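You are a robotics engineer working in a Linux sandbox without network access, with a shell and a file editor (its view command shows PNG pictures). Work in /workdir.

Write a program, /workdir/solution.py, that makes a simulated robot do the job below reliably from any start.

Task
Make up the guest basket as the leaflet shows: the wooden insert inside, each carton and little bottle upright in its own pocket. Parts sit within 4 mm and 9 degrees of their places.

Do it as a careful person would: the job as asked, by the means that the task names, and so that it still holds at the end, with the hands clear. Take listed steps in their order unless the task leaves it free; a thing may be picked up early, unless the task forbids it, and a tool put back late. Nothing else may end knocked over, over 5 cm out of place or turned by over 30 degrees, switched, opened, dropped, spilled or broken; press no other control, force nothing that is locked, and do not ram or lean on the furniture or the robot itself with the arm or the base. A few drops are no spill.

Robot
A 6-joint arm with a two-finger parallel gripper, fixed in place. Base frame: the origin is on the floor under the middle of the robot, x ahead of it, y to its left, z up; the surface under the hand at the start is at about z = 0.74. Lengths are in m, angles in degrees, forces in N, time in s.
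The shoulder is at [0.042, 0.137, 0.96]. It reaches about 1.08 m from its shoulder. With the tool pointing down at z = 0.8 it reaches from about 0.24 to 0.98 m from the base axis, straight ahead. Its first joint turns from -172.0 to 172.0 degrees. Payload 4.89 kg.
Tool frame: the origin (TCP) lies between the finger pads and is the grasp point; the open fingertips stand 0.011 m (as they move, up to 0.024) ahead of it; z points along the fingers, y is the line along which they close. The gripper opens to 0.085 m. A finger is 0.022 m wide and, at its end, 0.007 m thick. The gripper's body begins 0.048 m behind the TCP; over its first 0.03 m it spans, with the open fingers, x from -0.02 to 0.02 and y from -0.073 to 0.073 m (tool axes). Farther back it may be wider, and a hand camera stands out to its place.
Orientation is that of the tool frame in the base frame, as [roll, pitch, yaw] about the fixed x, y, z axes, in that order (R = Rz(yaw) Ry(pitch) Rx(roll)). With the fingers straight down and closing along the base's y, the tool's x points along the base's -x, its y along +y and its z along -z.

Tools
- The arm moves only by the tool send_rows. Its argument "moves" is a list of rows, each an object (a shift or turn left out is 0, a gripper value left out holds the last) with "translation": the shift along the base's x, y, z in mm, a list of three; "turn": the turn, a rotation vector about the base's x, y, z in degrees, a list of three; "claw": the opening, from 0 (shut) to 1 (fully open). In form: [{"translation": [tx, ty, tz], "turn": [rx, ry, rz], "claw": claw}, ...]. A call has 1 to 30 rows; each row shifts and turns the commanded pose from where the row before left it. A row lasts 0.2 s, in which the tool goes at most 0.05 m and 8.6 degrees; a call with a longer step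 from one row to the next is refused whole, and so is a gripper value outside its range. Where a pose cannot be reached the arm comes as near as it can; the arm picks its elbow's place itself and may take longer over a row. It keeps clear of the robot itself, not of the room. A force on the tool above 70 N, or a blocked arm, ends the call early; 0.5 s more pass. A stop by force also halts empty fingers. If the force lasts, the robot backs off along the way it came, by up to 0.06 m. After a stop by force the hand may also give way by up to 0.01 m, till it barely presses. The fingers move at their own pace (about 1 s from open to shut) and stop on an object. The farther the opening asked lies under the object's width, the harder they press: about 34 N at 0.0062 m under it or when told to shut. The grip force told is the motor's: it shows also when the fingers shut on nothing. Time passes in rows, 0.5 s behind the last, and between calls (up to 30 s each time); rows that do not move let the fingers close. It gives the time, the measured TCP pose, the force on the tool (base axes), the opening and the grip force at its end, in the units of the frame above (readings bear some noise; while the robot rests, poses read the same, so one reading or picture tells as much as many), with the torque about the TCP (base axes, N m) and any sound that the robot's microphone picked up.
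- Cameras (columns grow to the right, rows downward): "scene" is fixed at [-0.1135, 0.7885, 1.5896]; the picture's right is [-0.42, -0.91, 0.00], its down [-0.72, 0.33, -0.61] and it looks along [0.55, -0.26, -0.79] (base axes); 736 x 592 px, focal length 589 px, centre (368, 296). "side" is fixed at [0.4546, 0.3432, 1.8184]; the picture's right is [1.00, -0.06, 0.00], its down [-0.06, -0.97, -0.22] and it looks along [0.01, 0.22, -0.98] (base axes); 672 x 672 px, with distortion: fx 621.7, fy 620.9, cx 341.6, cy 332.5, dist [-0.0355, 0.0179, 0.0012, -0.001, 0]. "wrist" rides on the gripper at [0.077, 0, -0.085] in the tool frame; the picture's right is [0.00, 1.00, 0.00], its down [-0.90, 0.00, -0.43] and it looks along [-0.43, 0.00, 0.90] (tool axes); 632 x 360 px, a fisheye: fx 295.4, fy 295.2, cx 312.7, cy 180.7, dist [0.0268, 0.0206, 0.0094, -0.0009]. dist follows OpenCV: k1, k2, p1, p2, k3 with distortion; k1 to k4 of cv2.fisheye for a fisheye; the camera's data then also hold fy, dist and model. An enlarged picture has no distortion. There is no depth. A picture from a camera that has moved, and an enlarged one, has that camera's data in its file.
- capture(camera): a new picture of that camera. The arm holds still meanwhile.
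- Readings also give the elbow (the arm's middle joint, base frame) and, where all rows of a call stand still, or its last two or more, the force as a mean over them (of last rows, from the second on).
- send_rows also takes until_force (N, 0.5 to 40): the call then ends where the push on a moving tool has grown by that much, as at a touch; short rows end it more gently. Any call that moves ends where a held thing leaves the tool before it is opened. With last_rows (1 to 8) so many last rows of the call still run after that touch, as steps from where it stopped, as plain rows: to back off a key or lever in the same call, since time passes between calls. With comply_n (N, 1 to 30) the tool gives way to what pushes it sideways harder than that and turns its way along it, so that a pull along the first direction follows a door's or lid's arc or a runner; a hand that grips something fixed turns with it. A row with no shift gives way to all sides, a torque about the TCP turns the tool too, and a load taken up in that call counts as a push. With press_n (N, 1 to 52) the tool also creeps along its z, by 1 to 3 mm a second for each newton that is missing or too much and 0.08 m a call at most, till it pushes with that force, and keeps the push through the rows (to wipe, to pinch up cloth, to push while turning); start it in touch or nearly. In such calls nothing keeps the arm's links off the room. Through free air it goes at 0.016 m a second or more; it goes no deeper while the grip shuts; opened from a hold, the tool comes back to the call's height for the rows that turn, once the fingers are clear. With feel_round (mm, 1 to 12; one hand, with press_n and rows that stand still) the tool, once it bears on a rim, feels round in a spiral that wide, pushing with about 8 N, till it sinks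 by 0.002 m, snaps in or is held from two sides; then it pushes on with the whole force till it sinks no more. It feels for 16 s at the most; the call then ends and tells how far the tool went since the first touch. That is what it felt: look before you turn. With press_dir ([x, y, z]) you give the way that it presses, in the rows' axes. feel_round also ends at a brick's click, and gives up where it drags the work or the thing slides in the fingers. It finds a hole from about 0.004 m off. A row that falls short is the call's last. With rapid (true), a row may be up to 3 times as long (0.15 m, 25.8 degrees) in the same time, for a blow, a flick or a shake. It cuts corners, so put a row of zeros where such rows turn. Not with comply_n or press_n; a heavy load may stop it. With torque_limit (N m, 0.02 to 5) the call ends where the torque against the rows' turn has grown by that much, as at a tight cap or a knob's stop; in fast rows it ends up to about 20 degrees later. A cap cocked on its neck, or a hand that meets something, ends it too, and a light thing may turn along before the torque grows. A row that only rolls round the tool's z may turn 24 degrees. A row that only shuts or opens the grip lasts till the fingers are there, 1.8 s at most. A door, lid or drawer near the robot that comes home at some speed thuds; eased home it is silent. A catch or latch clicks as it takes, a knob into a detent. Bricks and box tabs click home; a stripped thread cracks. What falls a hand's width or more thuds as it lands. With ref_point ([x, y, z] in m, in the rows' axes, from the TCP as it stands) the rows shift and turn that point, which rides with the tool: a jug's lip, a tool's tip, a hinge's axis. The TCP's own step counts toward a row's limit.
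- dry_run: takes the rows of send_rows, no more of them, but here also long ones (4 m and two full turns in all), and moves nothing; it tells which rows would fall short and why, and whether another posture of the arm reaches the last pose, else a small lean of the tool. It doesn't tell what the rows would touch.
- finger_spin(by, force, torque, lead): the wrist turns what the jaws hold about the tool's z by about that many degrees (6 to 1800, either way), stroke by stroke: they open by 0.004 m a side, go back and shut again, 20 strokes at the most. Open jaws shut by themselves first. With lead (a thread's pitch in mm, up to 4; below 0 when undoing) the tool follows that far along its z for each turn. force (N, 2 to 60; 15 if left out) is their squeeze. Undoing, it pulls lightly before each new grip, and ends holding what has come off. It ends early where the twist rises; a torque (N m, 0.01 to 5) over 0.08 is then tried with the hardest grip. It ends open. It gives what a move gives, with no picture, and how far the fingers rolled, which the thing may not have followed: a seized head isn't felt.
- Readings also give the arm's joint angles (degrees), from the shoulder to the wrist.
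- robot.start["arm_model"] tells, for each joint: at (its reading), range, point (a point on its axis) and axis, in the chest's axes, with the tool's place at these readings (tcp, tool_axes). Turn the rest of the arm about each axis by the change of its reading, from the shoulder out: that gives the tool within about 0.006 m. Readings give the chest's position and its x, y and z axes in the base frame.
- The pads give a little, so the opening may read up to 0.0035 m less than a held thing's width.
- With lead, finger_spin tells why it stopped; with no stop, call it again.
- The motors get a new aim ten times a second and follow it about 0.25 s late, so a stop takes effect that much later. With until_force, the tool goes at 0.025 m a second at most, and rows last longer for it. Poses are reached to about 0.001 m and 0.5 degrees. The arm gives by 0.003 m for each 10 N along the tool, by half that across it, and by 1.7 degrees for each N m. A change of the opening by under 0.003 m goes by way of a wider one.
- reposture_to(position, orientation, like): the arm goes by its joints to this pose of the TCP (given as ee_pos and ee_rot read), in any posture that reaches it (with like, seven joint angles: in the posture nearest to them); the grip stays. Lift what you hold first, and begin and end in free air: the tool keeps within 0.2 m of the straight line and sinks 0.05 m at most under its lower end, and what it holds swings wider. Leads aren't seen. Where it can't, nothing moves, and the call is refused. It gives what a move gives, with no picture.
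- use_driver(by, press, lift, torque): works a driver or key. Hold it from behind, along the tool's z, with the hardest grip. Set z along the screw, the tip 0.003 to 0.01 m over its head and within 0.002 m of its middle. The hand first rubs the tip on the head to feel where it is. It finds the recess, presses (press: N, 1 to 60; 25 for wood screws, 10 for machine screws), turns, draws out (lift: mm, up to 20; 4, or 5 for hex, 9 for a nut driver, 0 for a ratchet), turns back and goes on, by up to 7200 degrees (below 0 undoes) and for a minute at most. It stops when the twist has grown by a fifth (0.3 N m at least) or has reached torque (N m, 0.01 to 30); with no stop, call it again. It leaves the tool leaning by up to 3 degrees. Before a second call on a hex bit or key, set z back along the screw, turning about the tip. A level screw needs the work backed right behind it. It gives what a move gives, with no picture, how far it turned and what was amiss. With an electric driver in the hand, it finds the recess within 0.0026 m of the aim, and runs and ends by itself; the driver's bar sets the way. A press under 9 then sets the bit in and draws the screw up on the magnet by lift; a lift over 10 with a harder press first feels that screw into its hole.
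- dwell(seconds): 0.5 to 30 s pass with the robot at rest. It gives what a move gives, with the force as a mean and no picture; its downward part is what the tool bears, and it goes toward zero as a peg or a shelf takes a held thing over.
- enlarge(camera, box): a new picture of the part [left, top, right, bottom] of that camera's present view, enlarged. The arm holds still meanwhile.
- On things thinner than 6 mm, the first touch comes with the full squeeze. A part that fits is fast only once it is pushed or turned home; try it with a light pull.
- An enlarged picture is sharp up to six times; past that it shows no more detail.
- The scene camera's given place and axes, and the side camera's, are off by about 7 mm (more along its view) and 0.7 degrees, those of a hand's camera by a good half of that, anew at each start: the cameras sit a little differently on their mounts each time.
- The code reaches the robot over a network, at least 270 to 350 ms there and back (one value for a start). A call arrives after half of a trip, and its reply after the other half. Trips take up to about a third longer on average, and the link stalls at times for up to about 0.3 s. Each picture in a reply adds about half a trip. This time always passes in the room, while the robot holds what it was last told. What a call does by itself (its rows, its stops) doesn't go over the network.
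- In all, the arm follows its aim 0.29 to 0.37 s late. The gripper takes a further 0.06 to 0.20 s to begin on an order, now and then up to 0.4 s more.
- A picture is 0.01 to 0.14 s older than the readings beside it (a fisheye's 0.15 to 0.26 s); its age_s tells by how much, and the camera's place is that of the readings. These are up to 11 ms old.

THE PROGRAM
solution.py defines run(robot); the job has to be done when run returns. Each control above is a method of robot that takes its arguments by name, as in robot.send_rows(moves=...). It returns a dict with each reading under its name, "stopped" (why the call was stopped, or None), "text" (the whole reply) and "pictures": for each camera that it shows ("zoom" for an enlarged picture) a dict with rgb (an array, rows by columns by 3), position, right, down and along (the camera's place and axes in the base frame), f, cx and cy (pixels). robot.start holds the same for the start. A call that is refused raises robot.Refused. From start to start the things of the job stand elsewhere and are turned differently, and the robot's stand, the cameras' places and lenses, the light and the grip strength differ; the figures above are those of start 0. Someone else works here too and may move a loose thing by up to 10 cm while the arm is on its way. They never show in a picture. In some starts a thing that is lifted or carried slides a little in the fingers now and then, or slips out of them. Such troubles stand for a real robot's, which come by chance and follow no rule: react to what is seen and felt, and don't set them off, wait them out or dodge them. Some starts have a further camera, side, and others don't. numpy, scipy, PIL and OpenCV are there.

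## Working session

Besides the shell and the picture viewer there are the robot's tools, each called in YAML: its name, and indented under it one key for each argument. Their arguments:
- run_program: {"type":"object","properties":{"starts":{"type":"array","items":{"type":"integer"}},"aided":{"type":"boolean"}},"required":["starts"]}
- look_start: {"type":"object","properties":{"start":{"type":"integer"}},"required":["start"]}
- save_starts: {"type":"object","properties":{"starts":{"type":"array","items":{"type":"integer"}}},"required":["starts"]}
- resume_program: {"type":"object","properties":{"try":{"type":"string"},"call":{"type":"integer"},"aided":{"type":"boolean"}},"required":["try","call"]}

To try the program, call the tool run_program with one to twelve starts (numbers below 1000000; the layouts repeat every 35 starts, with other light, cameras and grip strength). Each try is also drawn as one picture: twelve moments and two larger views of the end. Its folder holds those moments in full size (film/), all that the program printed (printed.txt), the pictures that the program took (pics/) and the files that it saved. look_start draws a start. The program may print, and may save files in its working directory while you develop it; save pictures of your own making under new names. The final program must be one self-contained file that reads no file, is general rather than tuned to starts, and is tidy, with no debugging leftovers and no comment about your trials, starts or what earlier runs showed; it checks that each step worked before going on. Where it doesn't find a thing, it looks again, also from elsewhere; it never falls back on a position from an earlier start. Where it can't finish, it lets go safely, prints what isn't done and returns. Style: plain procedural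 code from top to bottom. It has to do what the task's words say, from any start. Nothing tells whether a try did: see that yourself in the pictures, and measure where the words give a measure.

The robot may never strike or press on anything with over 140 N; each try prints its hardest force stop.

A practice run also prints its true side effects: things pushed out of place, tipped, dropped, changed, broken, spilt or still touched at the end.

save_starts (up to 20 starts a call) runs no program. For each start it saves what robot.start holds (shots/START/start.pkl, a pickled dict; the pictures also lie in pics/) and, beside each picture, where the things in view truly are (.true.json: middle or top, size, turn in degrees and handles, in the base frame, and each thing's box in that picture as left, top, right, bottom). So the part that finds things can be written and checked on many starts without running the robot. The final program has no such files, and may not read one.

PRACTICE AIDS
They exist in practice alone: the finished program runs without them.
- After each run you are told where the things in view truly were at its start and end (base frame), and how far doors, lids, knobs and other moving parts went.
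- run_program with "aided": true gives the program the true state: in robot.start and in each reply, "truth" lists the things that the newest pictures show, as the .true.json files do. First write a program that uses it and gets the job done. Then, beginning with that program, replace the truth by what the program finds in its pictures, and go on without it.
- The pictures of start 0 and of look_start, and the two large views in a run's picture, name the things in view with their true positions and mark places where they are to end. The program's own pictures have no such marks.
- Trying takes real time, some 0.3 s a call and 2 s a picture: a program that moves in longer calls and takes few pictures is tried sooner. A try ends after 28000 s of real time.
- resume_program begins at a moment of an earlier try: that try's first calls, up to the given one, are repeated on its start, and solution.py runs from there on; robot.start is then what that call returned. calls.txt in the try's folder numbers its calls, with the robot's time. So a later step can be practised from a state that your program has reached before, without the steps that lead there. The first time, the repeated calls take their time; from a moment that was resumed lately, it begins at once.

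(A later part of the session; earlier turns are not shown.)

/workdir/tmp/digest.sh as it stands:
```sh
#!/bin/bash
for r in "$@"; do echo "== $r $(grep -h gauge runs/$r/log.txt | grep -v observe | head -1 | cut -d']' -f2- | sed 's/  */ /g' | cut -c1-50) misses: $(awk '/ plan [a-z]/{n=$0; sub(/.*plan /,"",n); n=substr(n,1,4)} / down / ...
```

run_program:
  starts: [45,48,49,50,51,52,53,54,55,57,60,62]
  aided: true

```text
start 45: the program ran to its end; ended at 994 s after 540 calls; force stops 0; side effects: none; picture: runs/022_start45/film.png
truly, at the start (base frame, m): guest basket middle [0.397, 0.441, 0.784], turned -139.0 degrees; wooden insert middle [0.307, 0.694, 0.773], turned 32.0 degrees; guest soap carton middle [0.536, 0.556, 0.766], turned 42.0 degrees; shower cap carton middle [0.574, 0.495, 0.776], turned -68.0 degrees; dental kit carton middle [0.536, 0.254, 0.748], turned 45.0 degrees; comb carton middle [0.67, 0.325, 0.748], turned 61.0 degrees; guest shampoo miniature middle [0.259, 0.547, 0.767], turned -49.0 degrees; guest conditioner miniature middle [0.053, 0.698, 0.767], turned 113.0 degrees; guest bath gel miniature middle [0.254, 0.868, 0.767], turned 31.0 degrees; guest lotion miniature middle [0.198, 0.581, 0.767], turned 157.0 degrees
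truly, at the end (base frame, m): guest basket middle [0.416, 0.456, 0.784], turned -146.0 degrees; wooden insert middle [0.418, 0.456, 0.778], turned 33.0 degrees; guest soap carton middle [0.378, 0.444, 0.775], turned 33.0 degrees; shower cap carton middle [0.445, 0.489, 0.785], turned -147.0 degrees; dental kit carton middle [0.373, 0.484, 0.845], turned -147.0 degrees; comb carton middle [0.409, 0.507, 0.845], turned 33.0 degrees; guest shampoo miniature middle [0.392, 0.411, 0.776], turned -52.0 degrees; guest conditioner miniature middle [0.43, 0.408, 0.776], turned 58.0 degrees; guest bath gel miniature middle [0.459, 0.425, 0.776], turned -7.0 degrees; guest lotion miniature middle [0.47, 0.461, 0.776], turned 148.0 degrees
The guest basket is made up.

start 48: the program ran to its end; ended at 504 s after 247 calls; force stops 0; side effects: none; picture: runs/022_start48/film.png
truly, at the start (base frame, m): guest basket middle [0.391, 0.586, 0.784], turned -43.0 degrees; wooden insert middle [0.283, 0.804, 0.773], turned -134.0 degrees; guest soap carton middle [0.693, 0.534, 0.766], turned -127.0 degrees; shower cap carton middle [0.644, 0.618, 0.776], turned -47.0 degrees; dental kit carton middle [0.468, 0.305, 0.748], turned 33.0 degrees; comb carton middle [0.63, 0.414, 0.748], turned 27.0 degrees; guest shampoo miniature middle [0.176, 0.93, 0.767], turned -39.0 degrees; guest conditioner miniature middle [0.06, 0.714, 0.767], turned 147.0 degrees; guest bath gel miniature middle [0.09, 0.79, 0.767], turned 37.0 degrees; guest lotion miniature middle [0.227, 0.91, 0.767], turned 80.0 degrees
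truly, at the end (base frame, m): guest basket middle [0.391, 0.586, 0.784], turned -43.0 degrees; wooden insert middle [0.39, 0.586, 0.778], turned -44.0 degrees; guest soap carton middle [0.37, 0.623, 0.775], turned -44.0 degrees; shower cap carton middle [0.429, 0.567, 0.785], turned -44.0 degrees; dental kit carton middle [0.407, 0.636, 0.845], turned -44.0 degrees; comb carton middle [0.438, 0.607, 0.845], turned -44.0 degrees; guest shampoo miniature middle [0.339, 0.601, 0.776], turned -37.0 degrees; guest conditioner miniature middle [0.345, 0.562, 0.776], turned 146.0 degrees; guest bath gel miniature middle [0.369, 0.54, 0.776], turned 82.0 degrees; guest lotion miniature middle [0.408, 0.537, 0.776], turned 12.0 degrees
The guest basket is made up.

start 49: the program ran to its end; ended at 541 s after 288 calls; force stops 0; side effects: none; picture: runs/022_start49/film.png
truly, at the start (base frame, m): guest basket middle [0.469, 0.508, 0.784], turned -135.0 degrees; wooden insert middle [0.291, 0.703, 0.773], turned -67.0 degrees; guest soap carton middle [0.592, 0.645, 0.766], turned -93.0 degrees; shower cap carton middle [0.712, 0.541, 0.776], turned 108.0 degrees; dental kit carton middle [0.607, 0.261, 0.748], turned 29.0 degrees; comb carton middle [0.68, 0.41, 0.748], turned 73.0 degrees; guest shampoo miniature middle [0.176, 0.624, 0.767], turned -131.0 degrees; guest conditioner miniature middle [0.273, 0.414, 0.767], turned 119.0 degrees; guest bath gel miniature middle [0.387, 0.356, 0.767], turned -149.0 degrees; guest lotion miniature middle [0.142, 0.765, 0.767], turned -28.0 degrees
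truly, at the end (base frame, m): guest basket middle [0.469, 0.508, 0.784], turned -136.0 degrees; wooden insert middle [0.469, 0.508, 0.778], turned -136.0 degrees; guest soap carton middle [0.507, 0.528, 0.775], turned 44.0 degrees; shower cap carton middle [0.448, 0.472, 0.785], turned 43.0 degrees; dental kit carton middle [0.518, 0.489, 0.845], turned 44.0 degrees; comb carton middle [0.488, 0.459, 0.845], turned -137.0 degrees; guest shampoo miniature middle [0.486, 0.558, 0.776], turned -129.0 degrees; guest conditioner miniature middle [0.447, 0.554, 0.776], turned 126.0 degrees; guest bath gel miniature middle [0.425, 0.532, 0.776], turned -143.0 degrees; guest lotion miniature middle [0.418, 0.493, 0.776], turned -28.0 degrees
The guest basket is made up.

start 50: the program ran to its end; ended at 494 s after 256 calls; force stops 0; side effects: none; picture: runs/022_start50/film.png
truly, at the start (base frame, m): guest basket middle [0.552, 0.544, 0.784], turned 46.0 degrees; wooden insert middle [0.399, 0.764, 0.773], turned -33.0 degrees; guest soap carton middle [0.752, 0.569, 0.766], turned -29.0 degrees; shower cap carton middle [0.805, 0.404, 0.776], turned 50.0 degrees; dental kit carton middle [0.656, 0.251, 0.748], turned 73.0 degrees; comb carton middle [0.737, 0.361, 0.748], turned 48.0 degrees; guest shampoo miniature middle [0.317, 0.56, 0.767], turned 9.0 degrees; guest conditioner miniature middle [0.187, 0.797, 0.767], turned 64.0 degrees; guest bath gel miniature middle [0.346, 0.618, 0.767], turned -126.0 degrees; guest lotion miniature middle [0.199, 0.651, 0.767], turned 165.0 degrees
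truly, at the end (base frame, m): guest basket middle [0.552, 0.545, 0.784], turned 46.0 degrees; wooden insert middle [0.551, 0.544, 0.778], turned -134.0 degrees; guest soap carton middle [0.588, 0.567, 0.775], turned 46.0 degrees; shower cap carton middle [0.532, 0.507, 0.785], turned 47.0 degrees; dental kit carton middle [0.603, 0.528, 0.845], turned 46.0 degrees; comb carton middle [0.572, 0.498, 0.845], turned -134.0 degrees; guest shampoo miniature middle [0.566, 0.595, 0.776], turned 7.0 degrees; guest conditioner miniature middle [0.528, 0.589, 0.776], turned 30.0 degrees; guest bath gel miniature middle [0.506, 0.566, 0.776], turned -130.0 degrees; guest lotion miniature middle [0.501, 0.527, 0.776], turned 167.0 degrees
The guest basket is made up.

start 51: the program ran to its end; ended at 664 s after 336 calls; force stops 0; side effects: none; picture: runs/022_start51/film.png
truly, at the start (base frame, m): guest basket middle [0.609, 0.583, 0.784], turned 43.0 degrees; wooden insert middle [0.433, 0.863, 0.773], turned 31.0 degrees; guest soap carton middle [0.793, 0.448, 0.766], turned -121.0 degrees; shower cap carton middle [0.886, 0.445, 0.776], turned 70.0 degrees; dental kit carton middle [0.646, 0.288, 0.748], turned 71.0 degrees; comb carton middle [0.739, 0.384, 0.748], turned 41.0 degrees; guest shampoo miniature middle [0.32, 0.727, 0.767], turned -137.0 degrees; guest conditioner miniature middle [0.228, 0.858, 0.767], turned 159.0 degrees; guest bath gel miniature middle [0.412, 0.596, 0.767], turned -102.0 degrees; guest lotion miniature middle [0.451, 0.648, 0.767], turned 65.0 degrees
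truly, at the end (base frame, m): guest basket middle [0.609, 0.583, 0.784], turned 43.0 degrees; wooden insert middle [0.608, 0.582, 0.778], turned 43.0 degrees; guest soap carton middle [0.57, 0.562, 0.775], turned -138.0 degrees; shower cap carton middle [0.629, 0.619, 0.785], turned 43.0 degrees; dental kit carton middle [0.56, 0.602, 0.845], turned -137.0 degrees; comb carton middle [0.59, 0.632, 0.845], turned 43.0 degrees; guest shampoo miniature middle [0.591, 0.533, 0.776], turned -139.0 degrees; guest conditioner miniature middle [0.629, 0.536, 0.776], turned 114.0 degrees; guest bath gel miniature middle [0.653, 0.557, 0.776], turned -98.0 degrees; guest lotion miniature middle [0.659, 0.596, 0.776], turned 64.0 degrees
The guest basket is made up.

start 52: the program ran to its end; ended at 736 s after 364 calls; force stops 0; side effects: none; picture: runs/022_start52/film.png
truly, at the start (base frame, m): guest basket middle [0.551, 0.542, 0.784], turned -45.0 degrees; wooden insert middle [0.128, 0.782, 0.773], turned 60.0 degrees; guest soap carton middle [0.604, 0.726, 0.766], turned -71.0 degrees; shower cap carton middle [0.829, 0.476, 0.776], turned 36.0 degrees; dental kit carton middle [0.614, 0.255, 0.748], turned 72.0 degrees; comb carton middle [0.719, 0.341, 0.748], turned 41.0 degrees; guest shampoo miniature middle [0.442, 0.679, 0.767], turned -64.0 degrees; guest conditioner miniature middle [0.377, 0.775, 0.767], turned -29.0 degrees; guest bath gel miniature middle [0.461, 0.379, 0.767], turned 55.0 degrees; guest lotion miniature middle [0.321, 0.61, 0.767], turned 53.0 degrees
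truly, at the end (base frame, m): guest basket middle [0.551, 0.542, 0.784], turned -45.0 degrees; wooden insert middle [0.551, 0.542, 0.778], turned -45.0 degrees; guest soap carton middle [0.532, 0.579, 0.775], turned -45.0 degrees; shower cap carton middle [0.589, 0.52, 0.785], turned -45.0 degrees; dental kit carton middle [0.57, 0.591, 0.845], turned -45.0 degrees; comb carton middle [0.599, 0.561, 0.845], turned -45.0 degrees; guest shampoo miniature middle [0.501, 0.558, 0.776], turned -71.0 degrees; guest conditioner miniature middle [0.506, 0.519, 0.776], turned -24.0 degrees; guest bath gel miniature middle [0.529, 0.497, 0.776], turned 0.0 degrees; guest lotion miniature middle [0.567, 0.492, 0.776], turned -13.0 degrees; leaflet middle [0.771, 0.77, 0.873], turned -45.0 degrees
The guest basket is made up.

start 53: the program ran to its end; ended at 534 s after 271 calls; force stops 0; side effects: none; picture: runs/022_start53/film.png
truly, at the start (base frame, m): guest basket middle [0.503, 0.704, 0.784], turned -42.0 degrees; wooden insert middle [0.364, 0.909, 0.773], turned -45.0 degrees; guest soap carton middle [0.731, 0.553, 0.766], turned 6.0 degrees; shower cap carton middle [0.617, 0.355, 0.776], turned 65.0 degrees; dental kit carton middle [0.623, 0.469, 0.748], turned 49.0 degrees; comb carton middle [0.671, 0.512, 0.748], turned 48.0 degrees; guest shampoo miniature middle [0.208, 0.735, 0.767], turned 23.0 degrees; guest conditioner miniature middle [0.205, 0.904, 0.767], turned 87.0 degrees; guest bath gel miniature middle [0.359, 0.589, 0.767], turned 18.0 degrees; guest lotion miniature middle [0.289, 0.739, 0.767], turned -74.0 degrees
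truly, at the end (base frame, m): guest basket middle [0.503, 0.704, 0.784], turned -42.0 degrees; wooden insert middle [0.503, 0.704, 0.778], turned -42.0 degrees; guest soap carton middle [0.48, 0.741, 0.775], turned -41.0 degrees; shower cap carton middle [0.541, 0.686, 0.785], turned -42.0 degrees; dental kit carton middle [0.518, 0.754, 0.845], turned -42.0 degrees; comb carton middle [0.549, 0.727, 0.845], turned -42.0 degrees; guest shampoo miniature middle [0.452, 0.718, 0.776], turned 44.0 degrees; guest conditioner miniature middle [0.459, 0.679, 0.776], turned 82.0 degrees; guest bath gel miniature middle [0.483, 0.659, 0.776], turned 89.0 degrees; guest lotion miniature middle [0.522, 0.655, 0.776], turned -149.0 degrees; leaflet middle [0.609, 0.986, 0.873], turned -35.0 degrees
The guest basket is made up.

start 54: the program ran to its end; ended at 507 s after 258 calls; force stops 0; side effects: none; picture: runs/022_start54/film.png
truly, at the start (base frame, m): guest basket middle [0.355, 0.539, 0.784], turned -135.0 degrees; wooden insert middle [0.161, 0.866, 0.773], turned 80.0 degrees; guest soap carton middle [0.818, 0.599, 0.766], turned 26.0 degrees; shower cap carton middle [0.498, 0.346, 0.776], turned -148.0 degrees; dental kit carton middle [0.55, 0.401, 0.748], turned 49.0 degrees; comb carton middle [0.69, 0.491, 0.748], turned 29.0 degrees; guest shampoo miniature middle [0.435, 0.726, 0.767], turned 23.0 degrees; guest conditioner miniature middle [0.182, 0.623, 0.767], turned -175.0 degrees; guest bath gel miniature middle [0.239, 0.704, 0.767], turned -132.0 degrees; guest lotion miniature middle [0.108, 0.528, 0.767], turned 118.0 degrees
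truly, at the end (base frame, m): guest basket middle [0.355, 0.539, 0.784], turned -135.0 degrees; wooden insert middle [0.355, 0.539, 0.778], turned 45.0 degrees; guest soap carton middle [0.318, 0.518, 0.775], turned -135.0 degrees; shower cap carton middle [0.375, 0.577, 0.785], turned -135.0 degrees; dental kit carton middle [0.306, 0.557, 0.845], turned -136.0 degrees; comb carton middle [0.335, 0.587, 0.845], turned -135.0 degrees; guest shampoo miniature middle [0.338, 0.49, 0.776], turned 22.0 degrees; guest conditioner miniature middle [0.377, 0.493, 0.776], turned 146.0 degrees; guest bath gel miniature middle [0.399, 0.516, 0.776], turned -140.0 degrees; guest lotion miniature middle [0.405, 0.554, 0.776], turned 115.0 degrees
The guest basket is made up.

start 55: the program ran to its end; ended at 457 s after 232 calls; force stops 0; side effects: none; picture: runs/022_start55/film.png
truly, at the start (base frame, m): guest basket middle [0.306, 0.471, 0.784], turned 128.0 degrees; wooden insert middle [0.369, 0.783, 0.773], turned 114.0 degrees; guest soap carton middle [0.739, 0.545, 0.766], turned 24.0 degrees; shower cap carton middle [0.427, 0.268, 0.776], turned -124.0 degrees; dental kit carton middle [0.537, 0.318, 0.748], turned 48.0 degrees; comb carton middle [0.682, 0.448, 0.748], turned 42.0 degrees; guest shampoo miniature middle [0.195, 0.749, 0.767], turned 71.0 degrees; guest conditioner miniature middle [0.145, 0.587, 0.767], turned 58.0 degrees; guest bath gel miniature middle [0.424, 0.338, 0.767], turned 38.0 degrees; guest lotion miniature middle [0.157, 0.831, 0.767], turned 60.0 degrees
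truly, at the end (base frame, m): guest basket middle [0.307, 0.472, 0.784], turned 128.0 degrees; wooden insert middle [0.307, 0.472, 0.778], turned -53.0 degrees; guest soap carton middle [0.292, 0.511, 0.775], turned 127.0 degrees; shower cap carton middle [0.341, 0.447, 0.785], turned -53.0 degrees; dental kit carton middle [0.331, 0.519, 0.845], turned -53.0 degrees; comb carton middle [0.358, 0.485, 0.845], turned -53.0 degrees; guest shampoo miniature middle [0.26, 0.495, 0.776], turned 80.0 degrees; guest conditioner miniature middle [0.26, 0.455, 0.776], turned 65.0 degrees; guest bath gel miniature middle [0.28, 0.43, 0.776], turned 68.0 degrees; guest lotion miniature middle [0.317, 0.42, 0.776], turned -27.0 degrees
The guest basket is made up.

start 57: the program ran to its end; ended at 520 s after 247 calls; force stops 0; side effects: none; picture: runs/022_start57/film.png
truly, at the start (base frame, m): guest basket middle [0.698, 0.098, 0.784], turned -92.0 degrees; wooden insert middle [0.705, 0.321, 0.773], turned -89.0 degrees; guest soap carton middle [0.909, -0.122, 0.766], turned -26.0 degrees; shower cap carton middle [0.798, -0.162, 0.776], turned 43.0 degrees; dental kit carton middle [0.472, -0.147, 0.748], turned -34.0 degrees; comb carton middle [0.627, -0.171, 0.748], turned 32.0 degrees; guest shampoo miniature middle [0.466, 0.419, 0.767], turned 8.0 degrees; guest conditioner miniature middle [0.577, 0.469, 0.767], turned 92.0 degrees; guest bath gel miniature middle [0.468, 0.493, 0.767], turned -134.0 degrees; guest lotion miniature middle [0.521, 0.137, 0.767], turned 108.0 degrees
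truly, at the end (base frame, m): guest basket middle [0.698, 0.098, 0.784], turned -92.0 degrees; wooden insert middle [0.698, 0.099, 0.778], turned -92.0 degrees; guest soap carton middle [0.712, 0.141, 0.775], turned -92.0 degrees; shower cap carton middle [0.708, 0.059, 0.785], turned -92.0 degrees; dental kit carton middle [0.746, 0.12, 0.845], turned -92.0 degrees; comb carton middle [0.745, 0.078, 0.845], turned -92.0 degrees; guest shampoo miniature middle [0.675, 0.147, 0.776], turned 20.0 degrees; guest conditioner miniature middle [0.65, 0.117, 0.776], turned 90.0 degrees; guest bath gel miniature middle [0.65, 0.085, 0.776], turned 106.0 degrees; guest lotion miniature middle [0.673, 0.054, 0.776], turned -148.0 degrees; leaflet middle [0.95, 0.192, 0.873], turned -90.0 degrees
The guest basket is made up.

start 60: the program ran to its end; ended at 554 s after 270 calls; force stops 0; side effects: none; picture: runs/022_start60/film.png
truly, at the start (base frame, m): guest basket middle [0.476, 0.608, 0.784], turned -47.0 degrees; wooden insert middle [0.307, 0.796, 0.773], turned 115.0 degrees; guest soap carton middle [0.472, 0.299, 0.766], turned -59.0 degrees; shower cap carton middle [0.412, 0.44, 0.776], turned -94.0 degrees; dental kit carton middle [0.58, 0.338, 0.748], turned 40.0 degrees; comb carton middle [0.641, 0.401, 0.748], turned 52.0 degrees; guest shampoo miniature middle [0.359, 0.486, 0.767], turned 135.0 degrees; guest conditioner miniature middle [0.332, 0.424, 0.767], turned -133.0 degrees; guest bath gel miniature middle [0.112, 0.686, 0.767], turned -100.0 degrees; guest lotion miniature middle [0.113, 0.825, 0.767], turned -36.0 degrees
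truly, at the end (base frame, m): guest basket middle [0.476, 0.608, 0.784], turned -47.0 degrees; wooden insert middle [0.477, 0.609, 0.778], turned -48.0 degrees; guest soap carton middle [0.458, 0.647, 0.775], turned -48.0 degrees; shower cap carton middle [0.513, 0.586, 0.785], turned 132.0 degrees; dental kit carton middle [0.497, 0.657, 0.845], turned -47.0 degrees; comb carton middle [0.525, 0.626, 0.845], turned -48.0 degrees; guest shampoo miniature middle [0.427, 0.627, 0.776], turned -159.0 degrees; guest conditioner miniature middle [0.43, 0.589, 0.776], turned -115.0 degrees; guest bath gel miniature middle [0.452, 0.565, 0.776], turned 141.0 degrees; guest lotion miniature middle [0.491, 0.558, 0.776], turned -122.0 degrees; leaflet middle [0.563, 0.889, 0.873], turned -47.0 degrees
The guest basket is made up.

start 62: the program ran to its end; ended at 494 s after 259 calls; force stops 0; side effects: none; picture: runs/022_start62/film.png
truly, at the start (base frame, m): guest basket middle [0.436, 0.63, 0.784], turned 39.0 degrees; wooden insert middle [0.33, 0.932, 0.773], turned -147.0 degrees; guest soap carton middle [0.364, 0.353, 0.766], turned -95.0 degrees; shower cap carton middle [0.748, 0.362, 0.776], turned 84.0 degrees; dental kit carton middle [0.571, 0.368, 0.748], turned 36.0 degrees; comb carton middle [0.612, 0.459, 0.748], turned 60.0 degrees; guest shampoo miniature middle [0.248, 0.472, 0.767], turned -151.0 degrees; guest conditioner miniature middle [0.302, 0.717, 0.767], turned -165.0 degrees; guest bath gel miniature middle [0.175, 0.909, 0.767], turned -115.0 degrees; guest lotion miniature middle [0.247, 0.657, 0.767], turned 54.0 degrees
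truly, at the end (base frame, m): guest basket middle [0.436, 0.63, 0.784], turned 38.0 degrees; wooden insert middle [0.437, 0.63, 0.778], turned -142.0 degrees; guest soap carton middle [0.476, 0.646, 0.775], turned -142.0 degrees; shower cap carton middle [0.412, 0.596, 0.785], turned 38.0 degrees; dental kit carton middle [0.484, 0.605, 0.845], turned -142.0 degrees; comb carton middle [0.451, 0.581, 0.845], turned 38.0 degrees; guest shampoo miniature middle [0.46, 0.678, 0.776], turned -164.0 degrees; guest conditioner miniature middle [0.42, 0.679, 0.776], turned 165.0 degrees; guest bath gel miniature middle [0.395, 0.658, 0.776], turned -138.0 degrees; guest lotion miniature middle [0.386, 0.619, 0.776], turned 47.0 degrees
The guest basket is made up.
```

```bash
cd /workdir; tmp/digest.sh $(ls runs | grep ^022)
```

```text
== 022_start45  gauge [-0.2 0.2 0.3] [ 0.4 0.3 -0. ] (1.486436451 misses: soap soap soap soap soap soap soap soap soap soap dent dent dent 
[279.0 147 35] grip soap r 0.60 sh 0.69 (0.60) change 1.6mm 0.1deg err [-4.5 -3.2 6.1] tilt 0.1/12 <<<<< <measure_held #66
[286.7 152 36] grip soap r 0.64 sh 0.64 (0.59) change 7.1mm 5.2deg err [-1.3 -0.6 -0.3] tilt 5.3/12 <<<<< <measure_held #68
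[293.8 156 36] grip soap r 0.81 sh 0.64 (0.81) change 0.2mm 0.1deg err [-1.1 -0.8 0.6] tilt 0.1/7 <<<<< <measure_held #70
[300.8 161 37] grip soap r 0.81 sh 0.64 (0.69) change 1.2mm 1.3deg err [-2.3 -1.2 2. ] tilt 1.3/7 <<<<< <measure_held #72
[306.0 165 38] grip soap r 0.82 sh 0.64 (0.82) change 0.7mm 0.2deg err [-1.3 -0.5 0.9] tilt 0.1/8 <<<<< <measure_held #74
[312.9 170 39] grip soap r 0.79 sh 0.64 (0.69) change 1.2mm 1.7deg err [-3.1 -2.2 2.5] tilt 1.9/8 <<<<< <measure_held #76
[318.1 174 39] grip soap r 0.81 sh 0.67 (0.79) change 0.7mm 1.0deg err [-3. -2.6 2.5] tilt 1.1/9 <<<<< <measure_held #78
[321.9 177 40] grip soap r 0.69 sh 0.67 (0.69) change 0.1mm 0.0deg err [-3.3 -2.1 2.3] tilt 0.3/11 <<<<< <measure_held #80
[329.5 182 41] grip soap r 0.69 sh 0.67 (0.69) change 0.1mm 0.0deg err [-3.3 -1.7 2.2] tilt 0.3/11 <<<<< <measure_held #82
[337.1 187 42] grip soap r 0.69 sh 0.67 (0.69) change 0.1mm 0.0deg err [-3.3 -2.5 2.1] tilt 0.3/10 <<<<< <measure_held #84
[344.7 192 43] grip soap r 0.66 sh 0.67 (0.66) change 0.1mm 0.0deg err [-3.3 -1.8 2.2] tilt 0.3/10 <<<<< <measure_held #86
[352.4 197 43] grip soap r 0.70 sh 0.67 (0.70) change 0.1mm 0.0deg err [-3.1 -1.9 2.3] tilt 0.4/10 <<<<< <measure_held #88
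[366.8 203 48] grip soap r 0.71 sh 0.71 (0.46) change 7.6mm 10.5deg err [-0.1 2.3 -2.3] tilt 10.5/11 <<<<< <measure_held #90
[374.7 207 48] grip soap r 0.88 sh 0.75 (0.88) change 0.4mm 0.1deg err [ 0.4 1.5 -3.2] tilt 0.0/0 <<<<< <measure_held #92
[419.0 229 52] !! SLID soap [-3.9 -0.1 7.9]
[419.0 231 52] grip soap r 0.58 sh 0.57 (0.29) change 10.5mm 7.4deg err [-2.2 -1.1 -2.2] tilt 7.0/15 <<<<< <measure_held #103
[427.1 236 53] grip soap r 0.77 sh 0.57 (0.77) change 0.1mm 0.0deg err [-1.8 -1.7 -1.7] tilt 0.3/9 <<<<< <measure_held #105
[433.7 238 54] !! SLID soap [ 2.1 -0.3 -1.2]
[433.7 240 54] grip soap r 0.88 sh 0.57 (0.88) change 0.4mm 0.0deg err [ 0.1 -0.8 -3.2] tilt 0.2/12 <<<<< <measure_held #107
[441.1 245 55] grip soap r 0.87 sh 0.57 (0.87) change 0.5mm 0.0deg err [-0.2 0.3 -3. ] tilt 0.3/12 <<<<< <measure_held #109
[446.1 249 55] grip soap r 0.88 sh 0.57 (0.88) change 0.5mm 0.0deg err [-0.4 -0.4 -3.3] tilt 0.2/12 <<<<< <measure_held #111
[452.9 252 56] !! MOVED insert [2. 2. 0.] tilt 0 hand at [-22.3 -3. 86.4]
[452.9 254 56] grip soap r 0.86 sh 0.57 (0.86) change 0.5mm 0.0deg err [-0.8 -0.3 -2.6] tilt 0.2/12 <<<<< <measure_held #113
[459.2 259 57] grip soap r 0.87 sh 0.57 (0.87) change 0.5mm 0.0deg err [-0.3 0.1 -2.9] tilt 0.3/12 <<<<< <measure_held #115
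[465.7 263 58] grip soap r 0.87 sh 0.57 (0.87) change 0.4mm 0.0deg err [-0.2 0.3 -2.7] tilt 0.2/12 <<<<< <measure_held #117
[473.0 268 59] grip soap r 0.88 sh 0.57 (0.88) change 0.5mm 0.0deg err [-0.2 -0.2 -2.8] tilt 0.1/12 <<<<< <measure_held #119
[477.9 272 59] grip soap r 0.88 sh 0.57 (0.88) change 0.4mm 0.0deg err [-0.3 0.2 -3.2] tilt 0.1/12 <<<<< <measure_held #121
[485.3 277 60] grip soap r 0.87 sh 0.57 (0.87) change 0.4mm 0.0deg err [-0.2 0.1 -3. ] tilt 0.1/12 <<<<< <measure_held #123
[490.3 281 61] grip soap r 0.88 sh 0.57 (0.88) change 0.4mm 0.0deg err [-0.2 0.4 -3.2] tilt 0.3/12 <<<<< <measure_held #125
[497.7 286 61] grip soap r 0.86 sh 0.53 (0.85) change 1.4mm 0.2deg err [-1.1 0.1 -2.1] tilt 0.3/12 <<<<< <measure_held #127
[502.7 290 62] grip soap r 0.88 sh 0.57 (0.88) change 0.1mm 0.0deg err [-0.6 -0.3 -2. ] tilt 0.2/12 <<<<< <measure_held #129
[517.2 294 66] !! SLID soap [-1.7 0.5 2. ]
[548.4 315 69] observe insert r 0.18 sh 0.85 change 4.1mm 0.7deg err [11.1 6.9 0. ] tilt 0.0/0 <<<<< <inspect #140
[548.4 315 70] observe shampoo r 0.22 sh 1.00 change 1.1mm 0.0deg err [10.3 9.4 0.5] tilt 0.0/0 <<<<< <inspect #140
[548.4 315 70] observe conditioner r 0.23 sh 1.00 change 1.2mm 0.0deg err [9.2 6.6 0.5] tilt 0.0/0 <<<<< <inspect #140
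[548.4 315 70] observe bath gel r 0.25 sh 1.00 change 2.1mm 0.0deg err [9.6 5.2 0.5] tilt 0.0/0 <<<<< <inspect #140
[548.4 315 71] observe lotion r 0.28 sh 0.82 change 2.4mm 0.0deg err [16.2 6.2 0.5] tilt 0.0/0 <<<<< <inspect #140
[558.3 320 72] observe insert r 0.17 sh 0.88 change 3.1mm 1.8deg err [12.1 8.7 0. ] tilt 0.0/0 <<<<< <inspect #143
[567.9 325 74] observe insert r 0.70 sh 0.92 err [ 0.4 -0.7 0. ] tilt 0.0/0 <search #146
[591.1 337 77] observe shampoo r 0.72 sh 0.72 err [0.1 0.3 0.5] tilt 0.0/0 <search #153
[598.5 342 78] observe conditioner r 0.74 sh 0.72 err [-0.4 0.4 0.5] tilt 0.0/0 <search #156
[608.4 347 80] observe bath gel r 0.80 sh 0.72 err [-0.1 0.4 0.5] tilt 0.0/0 <search #159
[619.2 352 82] observe lotion r 0.00 sh 1.00 <search #162
[645.4 365 85] observe lotion r 0.73 sh 1.00 err [0.4 0.4 0.5] tilt 0.0/0 <search #169
[763.9 429 96] !! MOVED dental kit [-2. -2. 0.] tilt 90 hand at [-9.5 5.8 19. ]
[772.9 431 96] !! SLID dental kit [-2. -0.6 3.4]
[774.5 434 97] grip dental kit r 0.78 sh 0.54 (0.78) change 1.3mm 0.1deg err [-1.5 2.2 -0.5] tilt 0.1/0 <<<<< <measure_held #199
[851.0 477 108] !! MOVED comb [-22. 96. 0.] tilt 90 hand at [-65.3 34.3 53.3]
[851.0 479 109] observe comb r 0.02 sh 0.89 change 2.1mm 2.1deg err [ 23.5 -94.7 -0.1] tilt 90.0/90 <<<<< <take #219
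[851.0 479 109] take comb False opening 44.1
[860.2 484 110] observe soap r 0.84 sh 0.52 change 6.0mm 0.0deg err [-3.3 4.7 -0.1] tilt 0.0/0 <<<<< <notice_changes #222
[860.2 484 111] observe comb r 0.89 sh 1.00 err [ 0.3 -0.9 -0.1] tilt 90.0/90 <search #222
[860.2 484 130] plan soap STOP [203. 583.6 740. ] cost 33.0 tilt 15 w 18.8 25.8 at [20.8 0. 67.1] back [ 0. 0. 30.]
[886.0 487 131] take soap False opening 25.9
[886.0 487 135] plan comb STOP [570. 391.4 747.9] cost 16.6 tilt 0 w 30.7 43.7 at [ 0. 17.6 169.7] back [ 0. 0. 30.]
[942.8 514 140] observe lotion r 0.41 sh 0.51 change 1.0mm 0.0deg err [-0.1 0.9 0.5] tilt 0.0/0 <notice_changes #236
== 022_start48  gauge [ 0.5 -0.2 -0.1] [0. 0. 0.] (0.269670924590 misses: 
[ 56.4 22 15] !! DROPPED insert [291.2 796. 840.5]
[ 56.4 22 15] !! MOVED insert [ 6. -4. 0.] tilt 0 hand at [ 8.2 -8. 67.5]
[ 56.4 22 15] take insert False opening 0.2
[ 57.5 23 15] !! TRAVEL failed in look [ 241.3 654.1 1045.7]
[ 67.3 28 17] observe insert r 0.82 sh 0.88 err [0.1 0.5 0. ] tilt 0.0/0 <search #13
[423.6 206 47] !! SLID dental kit [2.2 0.4 1.4]
== 022_start49  gauge [0.2 0. 0.4] [0. 0. 0.] (0.2929081395220703 misses: show comb 
[154.9 76 25] !! DROPPED conditioner [320.2 452.9 911. ]
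[161.9 81 26] observe conditioner r 0.82 sh 1.00 err [-0.2 0.2 0.5] tilt 0.0/0 <search #37
[428.0 228 55] plan comb STOP [526.2 295.8 747.9] cost 16.5 tilt 0 w 30.7 43.7 at [ 0. 17.6 169.7] back [ 0. 0. 30.]
== 022_start50  gauge [ 0. -0.2 0.1] [-0. -0.1 -0. ] (0.307179439 misses: 
[387.3 204 51] plan comb STOP [711.9 456. 747.9] cost 15.8 tilt 15 w 30.7 43.7 at [ 0. 21.4 175.4] back [ 0. 0. 30.]
== 022_start51  gauge [0.9 0.4 0.5] [ 0.2 -0. -0. ] (0.4939341126 misses: comb comb comb comb comb comb comb comb 
[385.7 191 45] !! SLID dental kit [-3.1 0.3 3.6]
[437.8 215 51] !! SLID comb [-1.6 -0.2 4.9]
[437.8 217 51] grip comb r 0.85 sh 0.71 (0.85) change 1.4mm 0.3deg err [ 1.7 -1.5 1. ] tilt 3.6/5 <<<<< <measure_held #96
[444.9 221 52] grip comb r 0.81 sh 0.69 (0.81) change 1.0mm 0.2deg err [ 1.9 -2.5 0.7] tilt 3.4/5 <<<<< <measure_held #98
[452.4 226 53] grip comb r 0.86 sh 0.71 (0.86) change 1.2mm 0.2deg err [ 1.6 -2.4 0.3] tilt 3.5/5 <<<<< <measure_held #100
[458.0 230 53] grip comb r 0.83 sh 0.70 (0.83) change 1.0mm 0.2deg err [ 2.4 -1.9 0.3] tilt 3.3/5 <<<<< <measure_held #102
[465.3 235 54] grip comb r 0.84 sh 0.71 (0.84) change 1.2mm 0.2deg err [ 2.2 -2.2 0.4] tilt 3.3/5 <<<<< <measure_held #104
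[476.1 240 56] observe insert r 0.46 sh 0.80 change 0.4mm 0.0deg err [ 0.8 -0. 0. ] tilt 0.0/0 <notice_changes #107
[476.1 240 57] observe shampoo r 0.47 sh 0.71 change 0.4mm 0.0deg err [-0.5 -0.1 0.5] tilt 0.0/0 <notice_changes #107
[476.1 240 58] observe lotion r 0.44 sh 0.70 change 0.4mm 0.0deg err [ 0.2 -0.2 0.5] tilt 0.0/0 <notice_changes #107
[493.4 247 59] grip comb r 0.84 sh 0.69 (0.84) change 1.2mm 0.2deg err [ 2. -1.5 0.1] tilt 3.5/5 <<<<< <measure_held #111
[500.6 252 60] grip comb r 0.85 sh 0.71 (0.85) change 1.3mm 0.2deg err [ 1.7 -1.9 1.1] tilt 3.6/5 <<<<< <measure_held #113
[506.1 256 61] grip comb r 0.86 sh 0.71 (0.86) change 1.2mm 0.2deg err [ 1.8 -1.8 0.6] tilt 3.5/5 <<<<< <measure_held #115
[513.5 261 62] grip comb r 0.86 sh 0.71 (0.86) change 1.3mm 0.2deg err [ 1.5 -2.2 0.2] tilt 3.7/5 <<<<< <measure_held #117
[519.1 265 63] grip comb r 0.86 sh 0.69 (0.86) change 1.2mm 0.2deg err [ 1.9 -2.3 0.8] tilt 3.2/4 <<<<< <measure_held #119
[531.9 274 64] grip comb r 0.86 sh 0.69 (0.86) change 1.2mm 0.2deg err [ 1.9 -2.2 0.3] tilt 3.6/5 <<<<< <measure_held #123
[545.0 283 66] grip comb r 0.84 sh 0.70 (0.84) change 1.1mm 0.1deg err [ 2.2 -2. 0.5] tilt 3.5/5 <<<<< <measure_held #127
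[575.1 296 71] !! SLID comb [-81.5 11.7 138.7]
[575.1 296 71] HEARD thud
[576.3 297 71] !! DROPPED comb [294.1 748.6 934.7]
[598.4 307 75] observe comb r 0.96 sh 1.00 err [-0.4 0.6 -0.1] tilt 90.0/90 <search #137
[633.9 318 78] !! SLID comb [-3.6 -0.3 5.3]
== 022_start52  gauge [-0.1 -0.2 -0. ] [0.1 0. 0. ] (0.8037923037 misses: dent dent dent dent dent dent dent dent 
[ 58.8 23 14] !! DROPPED insert [386.1 692.6 915.2]
[ 66.0 28 16] observe insert r 0.88 sh 1.00 err [0.4 0. 0. ] tilt 0.0/0 <search #13
[409.7 204 51] !! MOVED dental kit [-90. 31. 0.] tilt 90 hand at [-86.2 28.5 18.6]
[419.8 209 52] grip dental kit r 0.36 sh 0.86 (0.36) change 0.3mm 0.0deg err [ -0.2 -0.1 -94.7] tilt 0.2/1 <<<<< <measure_held #93
[429.0 214 53] grip dental kit r 0.46 sh 0.77 (0.45) change 10.7mm 0.9deg err [ -1.3 -0.9 -105.6] tilt 0.9/1 <<<<< <measure_held #95
[440.1 220 55] grip dental kit r 0.51 sh 0.78 (0.51) change 0.1mm 0.0deg err [ 0.2 0.4 -106. ] tilt 0.3/0 <<<<< <measure_held #97
[449.4 225 56] grip dental kit r 0.51 sh 0.78 (0.51) change 0.2mm 0.1deg err [ 0.3 -0.2 -105.2] tilt 0.3/0 <<<<< <measure_held #99
[459.9 230 57] observe insert r 0.35 sh 0.90 change 0.6mm 0.0deg err [ 0.3 -0.7 0. ] tilt 0.0/0 <notice_changes #102
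[466.0 233 59] grip dental kit r 0.42 sh 0.78 (0.42) change 0.2mm 0.1deg err [ 0.2 0.2 -106.3] tilt 0.1/0 <<<<< <measure_held #104
[474.1 237 61] grip dental kit r 0.51 sh 0.78 (0.51) change 0.1mm 0.1deg err [ 0.3 -0. -105.4] tilt 0.1/0 <<<<< <measure_held #106
[483.5 242 62] grip dental kit r 0.52 sh 0.78 (0.52) change 0.2mm 0.1deg err [ 0.1 0.2 -105.9] tilt 0.1/0 <<<<< <measure_held #108
[492.9 247 64] grip dental kit r 0.51 sh 0.78 (0.51) change 0.3mm 0.1deg err [ 0.1 -0.3 -105.7] tilt 0.1/0 <<<<< <measure_held #110
[502.4 252 65] grip dental kit r 0.49 sh 0.78 (0.49) change 0.0mm 0.1deg err [ 0.1 -0.5 -105.5] tilt 0.2/0 <<<<< <measure_held #112
[512.0 257 67] grip dental kit r 0.51 sh 0.78 (0.51) change 0.2mm 0.1deg err [ 0.9 -0.1 -105.1] tilt 0.1/0 <<<<< <measure_held #114
[521.4 262 68] grip dental kit r 0.50 sh 0.78 (0.50) change 0.1mm 0.1deg err [ 0.7 0.2 -105.8] tilt 0.2/0 <<<<< <measure_held #116
[540.6 266 72] !! SLID dental kit [ 0. -0.5 3.2]
[540.6 268 73] grip dental kit r 0.37 sh 0.78 (0.37) change 0.2mm 0.3deg err [ 95.7 -38.7 1. ] tilt 89.9/91 <<<<< <measure_held #118
[550.0 273 73] grip dental kit r 0.39 sh 0.78 (0.39) change 0.2mm 0.3deg err [ 95.5 -38.9 1.1] tilt 89.9/91 <<<<< <measure_held #120
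[561.1 280 74] observe dental kit r 0.29 sh 1.00 change 1.1mm 0.2deg err [ 94.7 -37.9 0.4] tilt 90.0/90 <<<<< <let_go #122
[580.4 290 77] observe dental kit r 0.96 sh 1.00 err [-0.1 -0.4 0.4] tilt 90.0/90 <search #128
[629.6 313 86] plan comb STOP [558.8 338.6 747.9] cost 15.4 tilt 0 w 30.7 43.7 at [ 0. 17.6 169.7] back [ 0. 0. 30.]
== 022_start53  gauge [0.4 1.1 0. ] [-0.2 0.2 0. ] (0.66488353660 misses: 
[328.7 168 43] !! SLID shower cap [ 0.1 -0.2 2.9]
[395.1 204 52] plan comb STOP [627.2 550.9 747.9] cost 17.2 tilt 0 w 30.7 43.7 at [ 0. 17.6 169.7] back [ 0. 0. 30.]
[417.6 213 53] !! DROPPED comb [615.8 561.4 795.1]
[417.6 213 53] take comb False opening 6.7
[418.7 214 53] !! TRAVEL failed in look [ 725.8 445.9 1075.4]
[427.5 219 55] observe comb r 0.95 sh 1.00 err [-0.7 -0.5 -0.1] tilt 90.0/90 <search #97
[427.5 219 57] plan comb STOP [627.2 550.9 747.9] cost 17.2 tilt 0 w 30.7 43.7 at [ 0. 17.6 169.7] back [ 0. 0. 30.]
== 022_start54  gauge [0.8 0. 0.1] [0.2 0.2 0. ] (0.4706039680347 misses: 
[255.2 135 38] plan soap STOP [558.2 615.4 740. ] cost 13.6 tilt 60 w 54.7 67.7 at [-0. 9.8 47.5] back [ 0. 0. 30.]
== 022_start55  gauge [ 0.2 -0.3 -0.4] [0.1 0.5 0. ] (0.174583245 misses: 
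== 022_start57  gauge [ 0. -0.2 0.2] [-0.2 0. -0. ] (0.8453084112 misses: 
[252.9 122 35] !! DROPPED lotion [646.1 71.4 905.1]
[260.3 127 37] observe lotion r 0.67 sh 1.00 err [-0.4 0.3 0.1] tilt 90.0/90 <search #57
[300.0 141 45] !! SLID lotion [ 2.1 -0.3 3. ]
[338.9 162 51] grip soap r 0.80 sh 0.66 (0.32) change 9.7mm 11.7deg err [ 0.3 -2.4 -1.6] tilt 11.7/12 <<<<< <measure_held #73
[346.4 166 52] grip soap r 0.89 sh 0.52 (0.89) change 0.3mm 0.0deg err [ 0.3 -1.4 -2.2] tilt 0.2/0 <<<<< <measure_held #75
== 022_start60  gauge [-0. 0.1 0.1] [-0. 0.1 0. ] (0.305480450090 misses: 
[408.8 204 56] plan comb STOP [506. 400.8 747.9] cost 15.7 tilt 0 w 30.7 43.7 at [ 0. 17.6 169.7] back [ 0. 0. 30.]
[436.4 214 57] !! DROPPED comb [585.8 442.1 868.6]
[444.8 219 60] observe comb r 0.94 sh 1.00 err [ 0.2 -0.2 -0.1] tilt 90.0/90 <search #97
[444.8 219 64] plan comb STOP [506. 400.8 747.9] cost 15.6 tilt 0 w 30.7 43.7 at [ -0. 17.6 169.7] back [ 0. 0. 30.]
== 022_start62  gauge [-0. -0.3 -0.1] [0. 0.2 0. ] (1.15284754618 misses: 
[383.8 205 51] plan comb STOP [597.5 520.3 747.9] cost 16.4 tilt 15 w 30.7 43.7 at [ 0. 21.4 175.4] back [ 0. 0. 30.]
```

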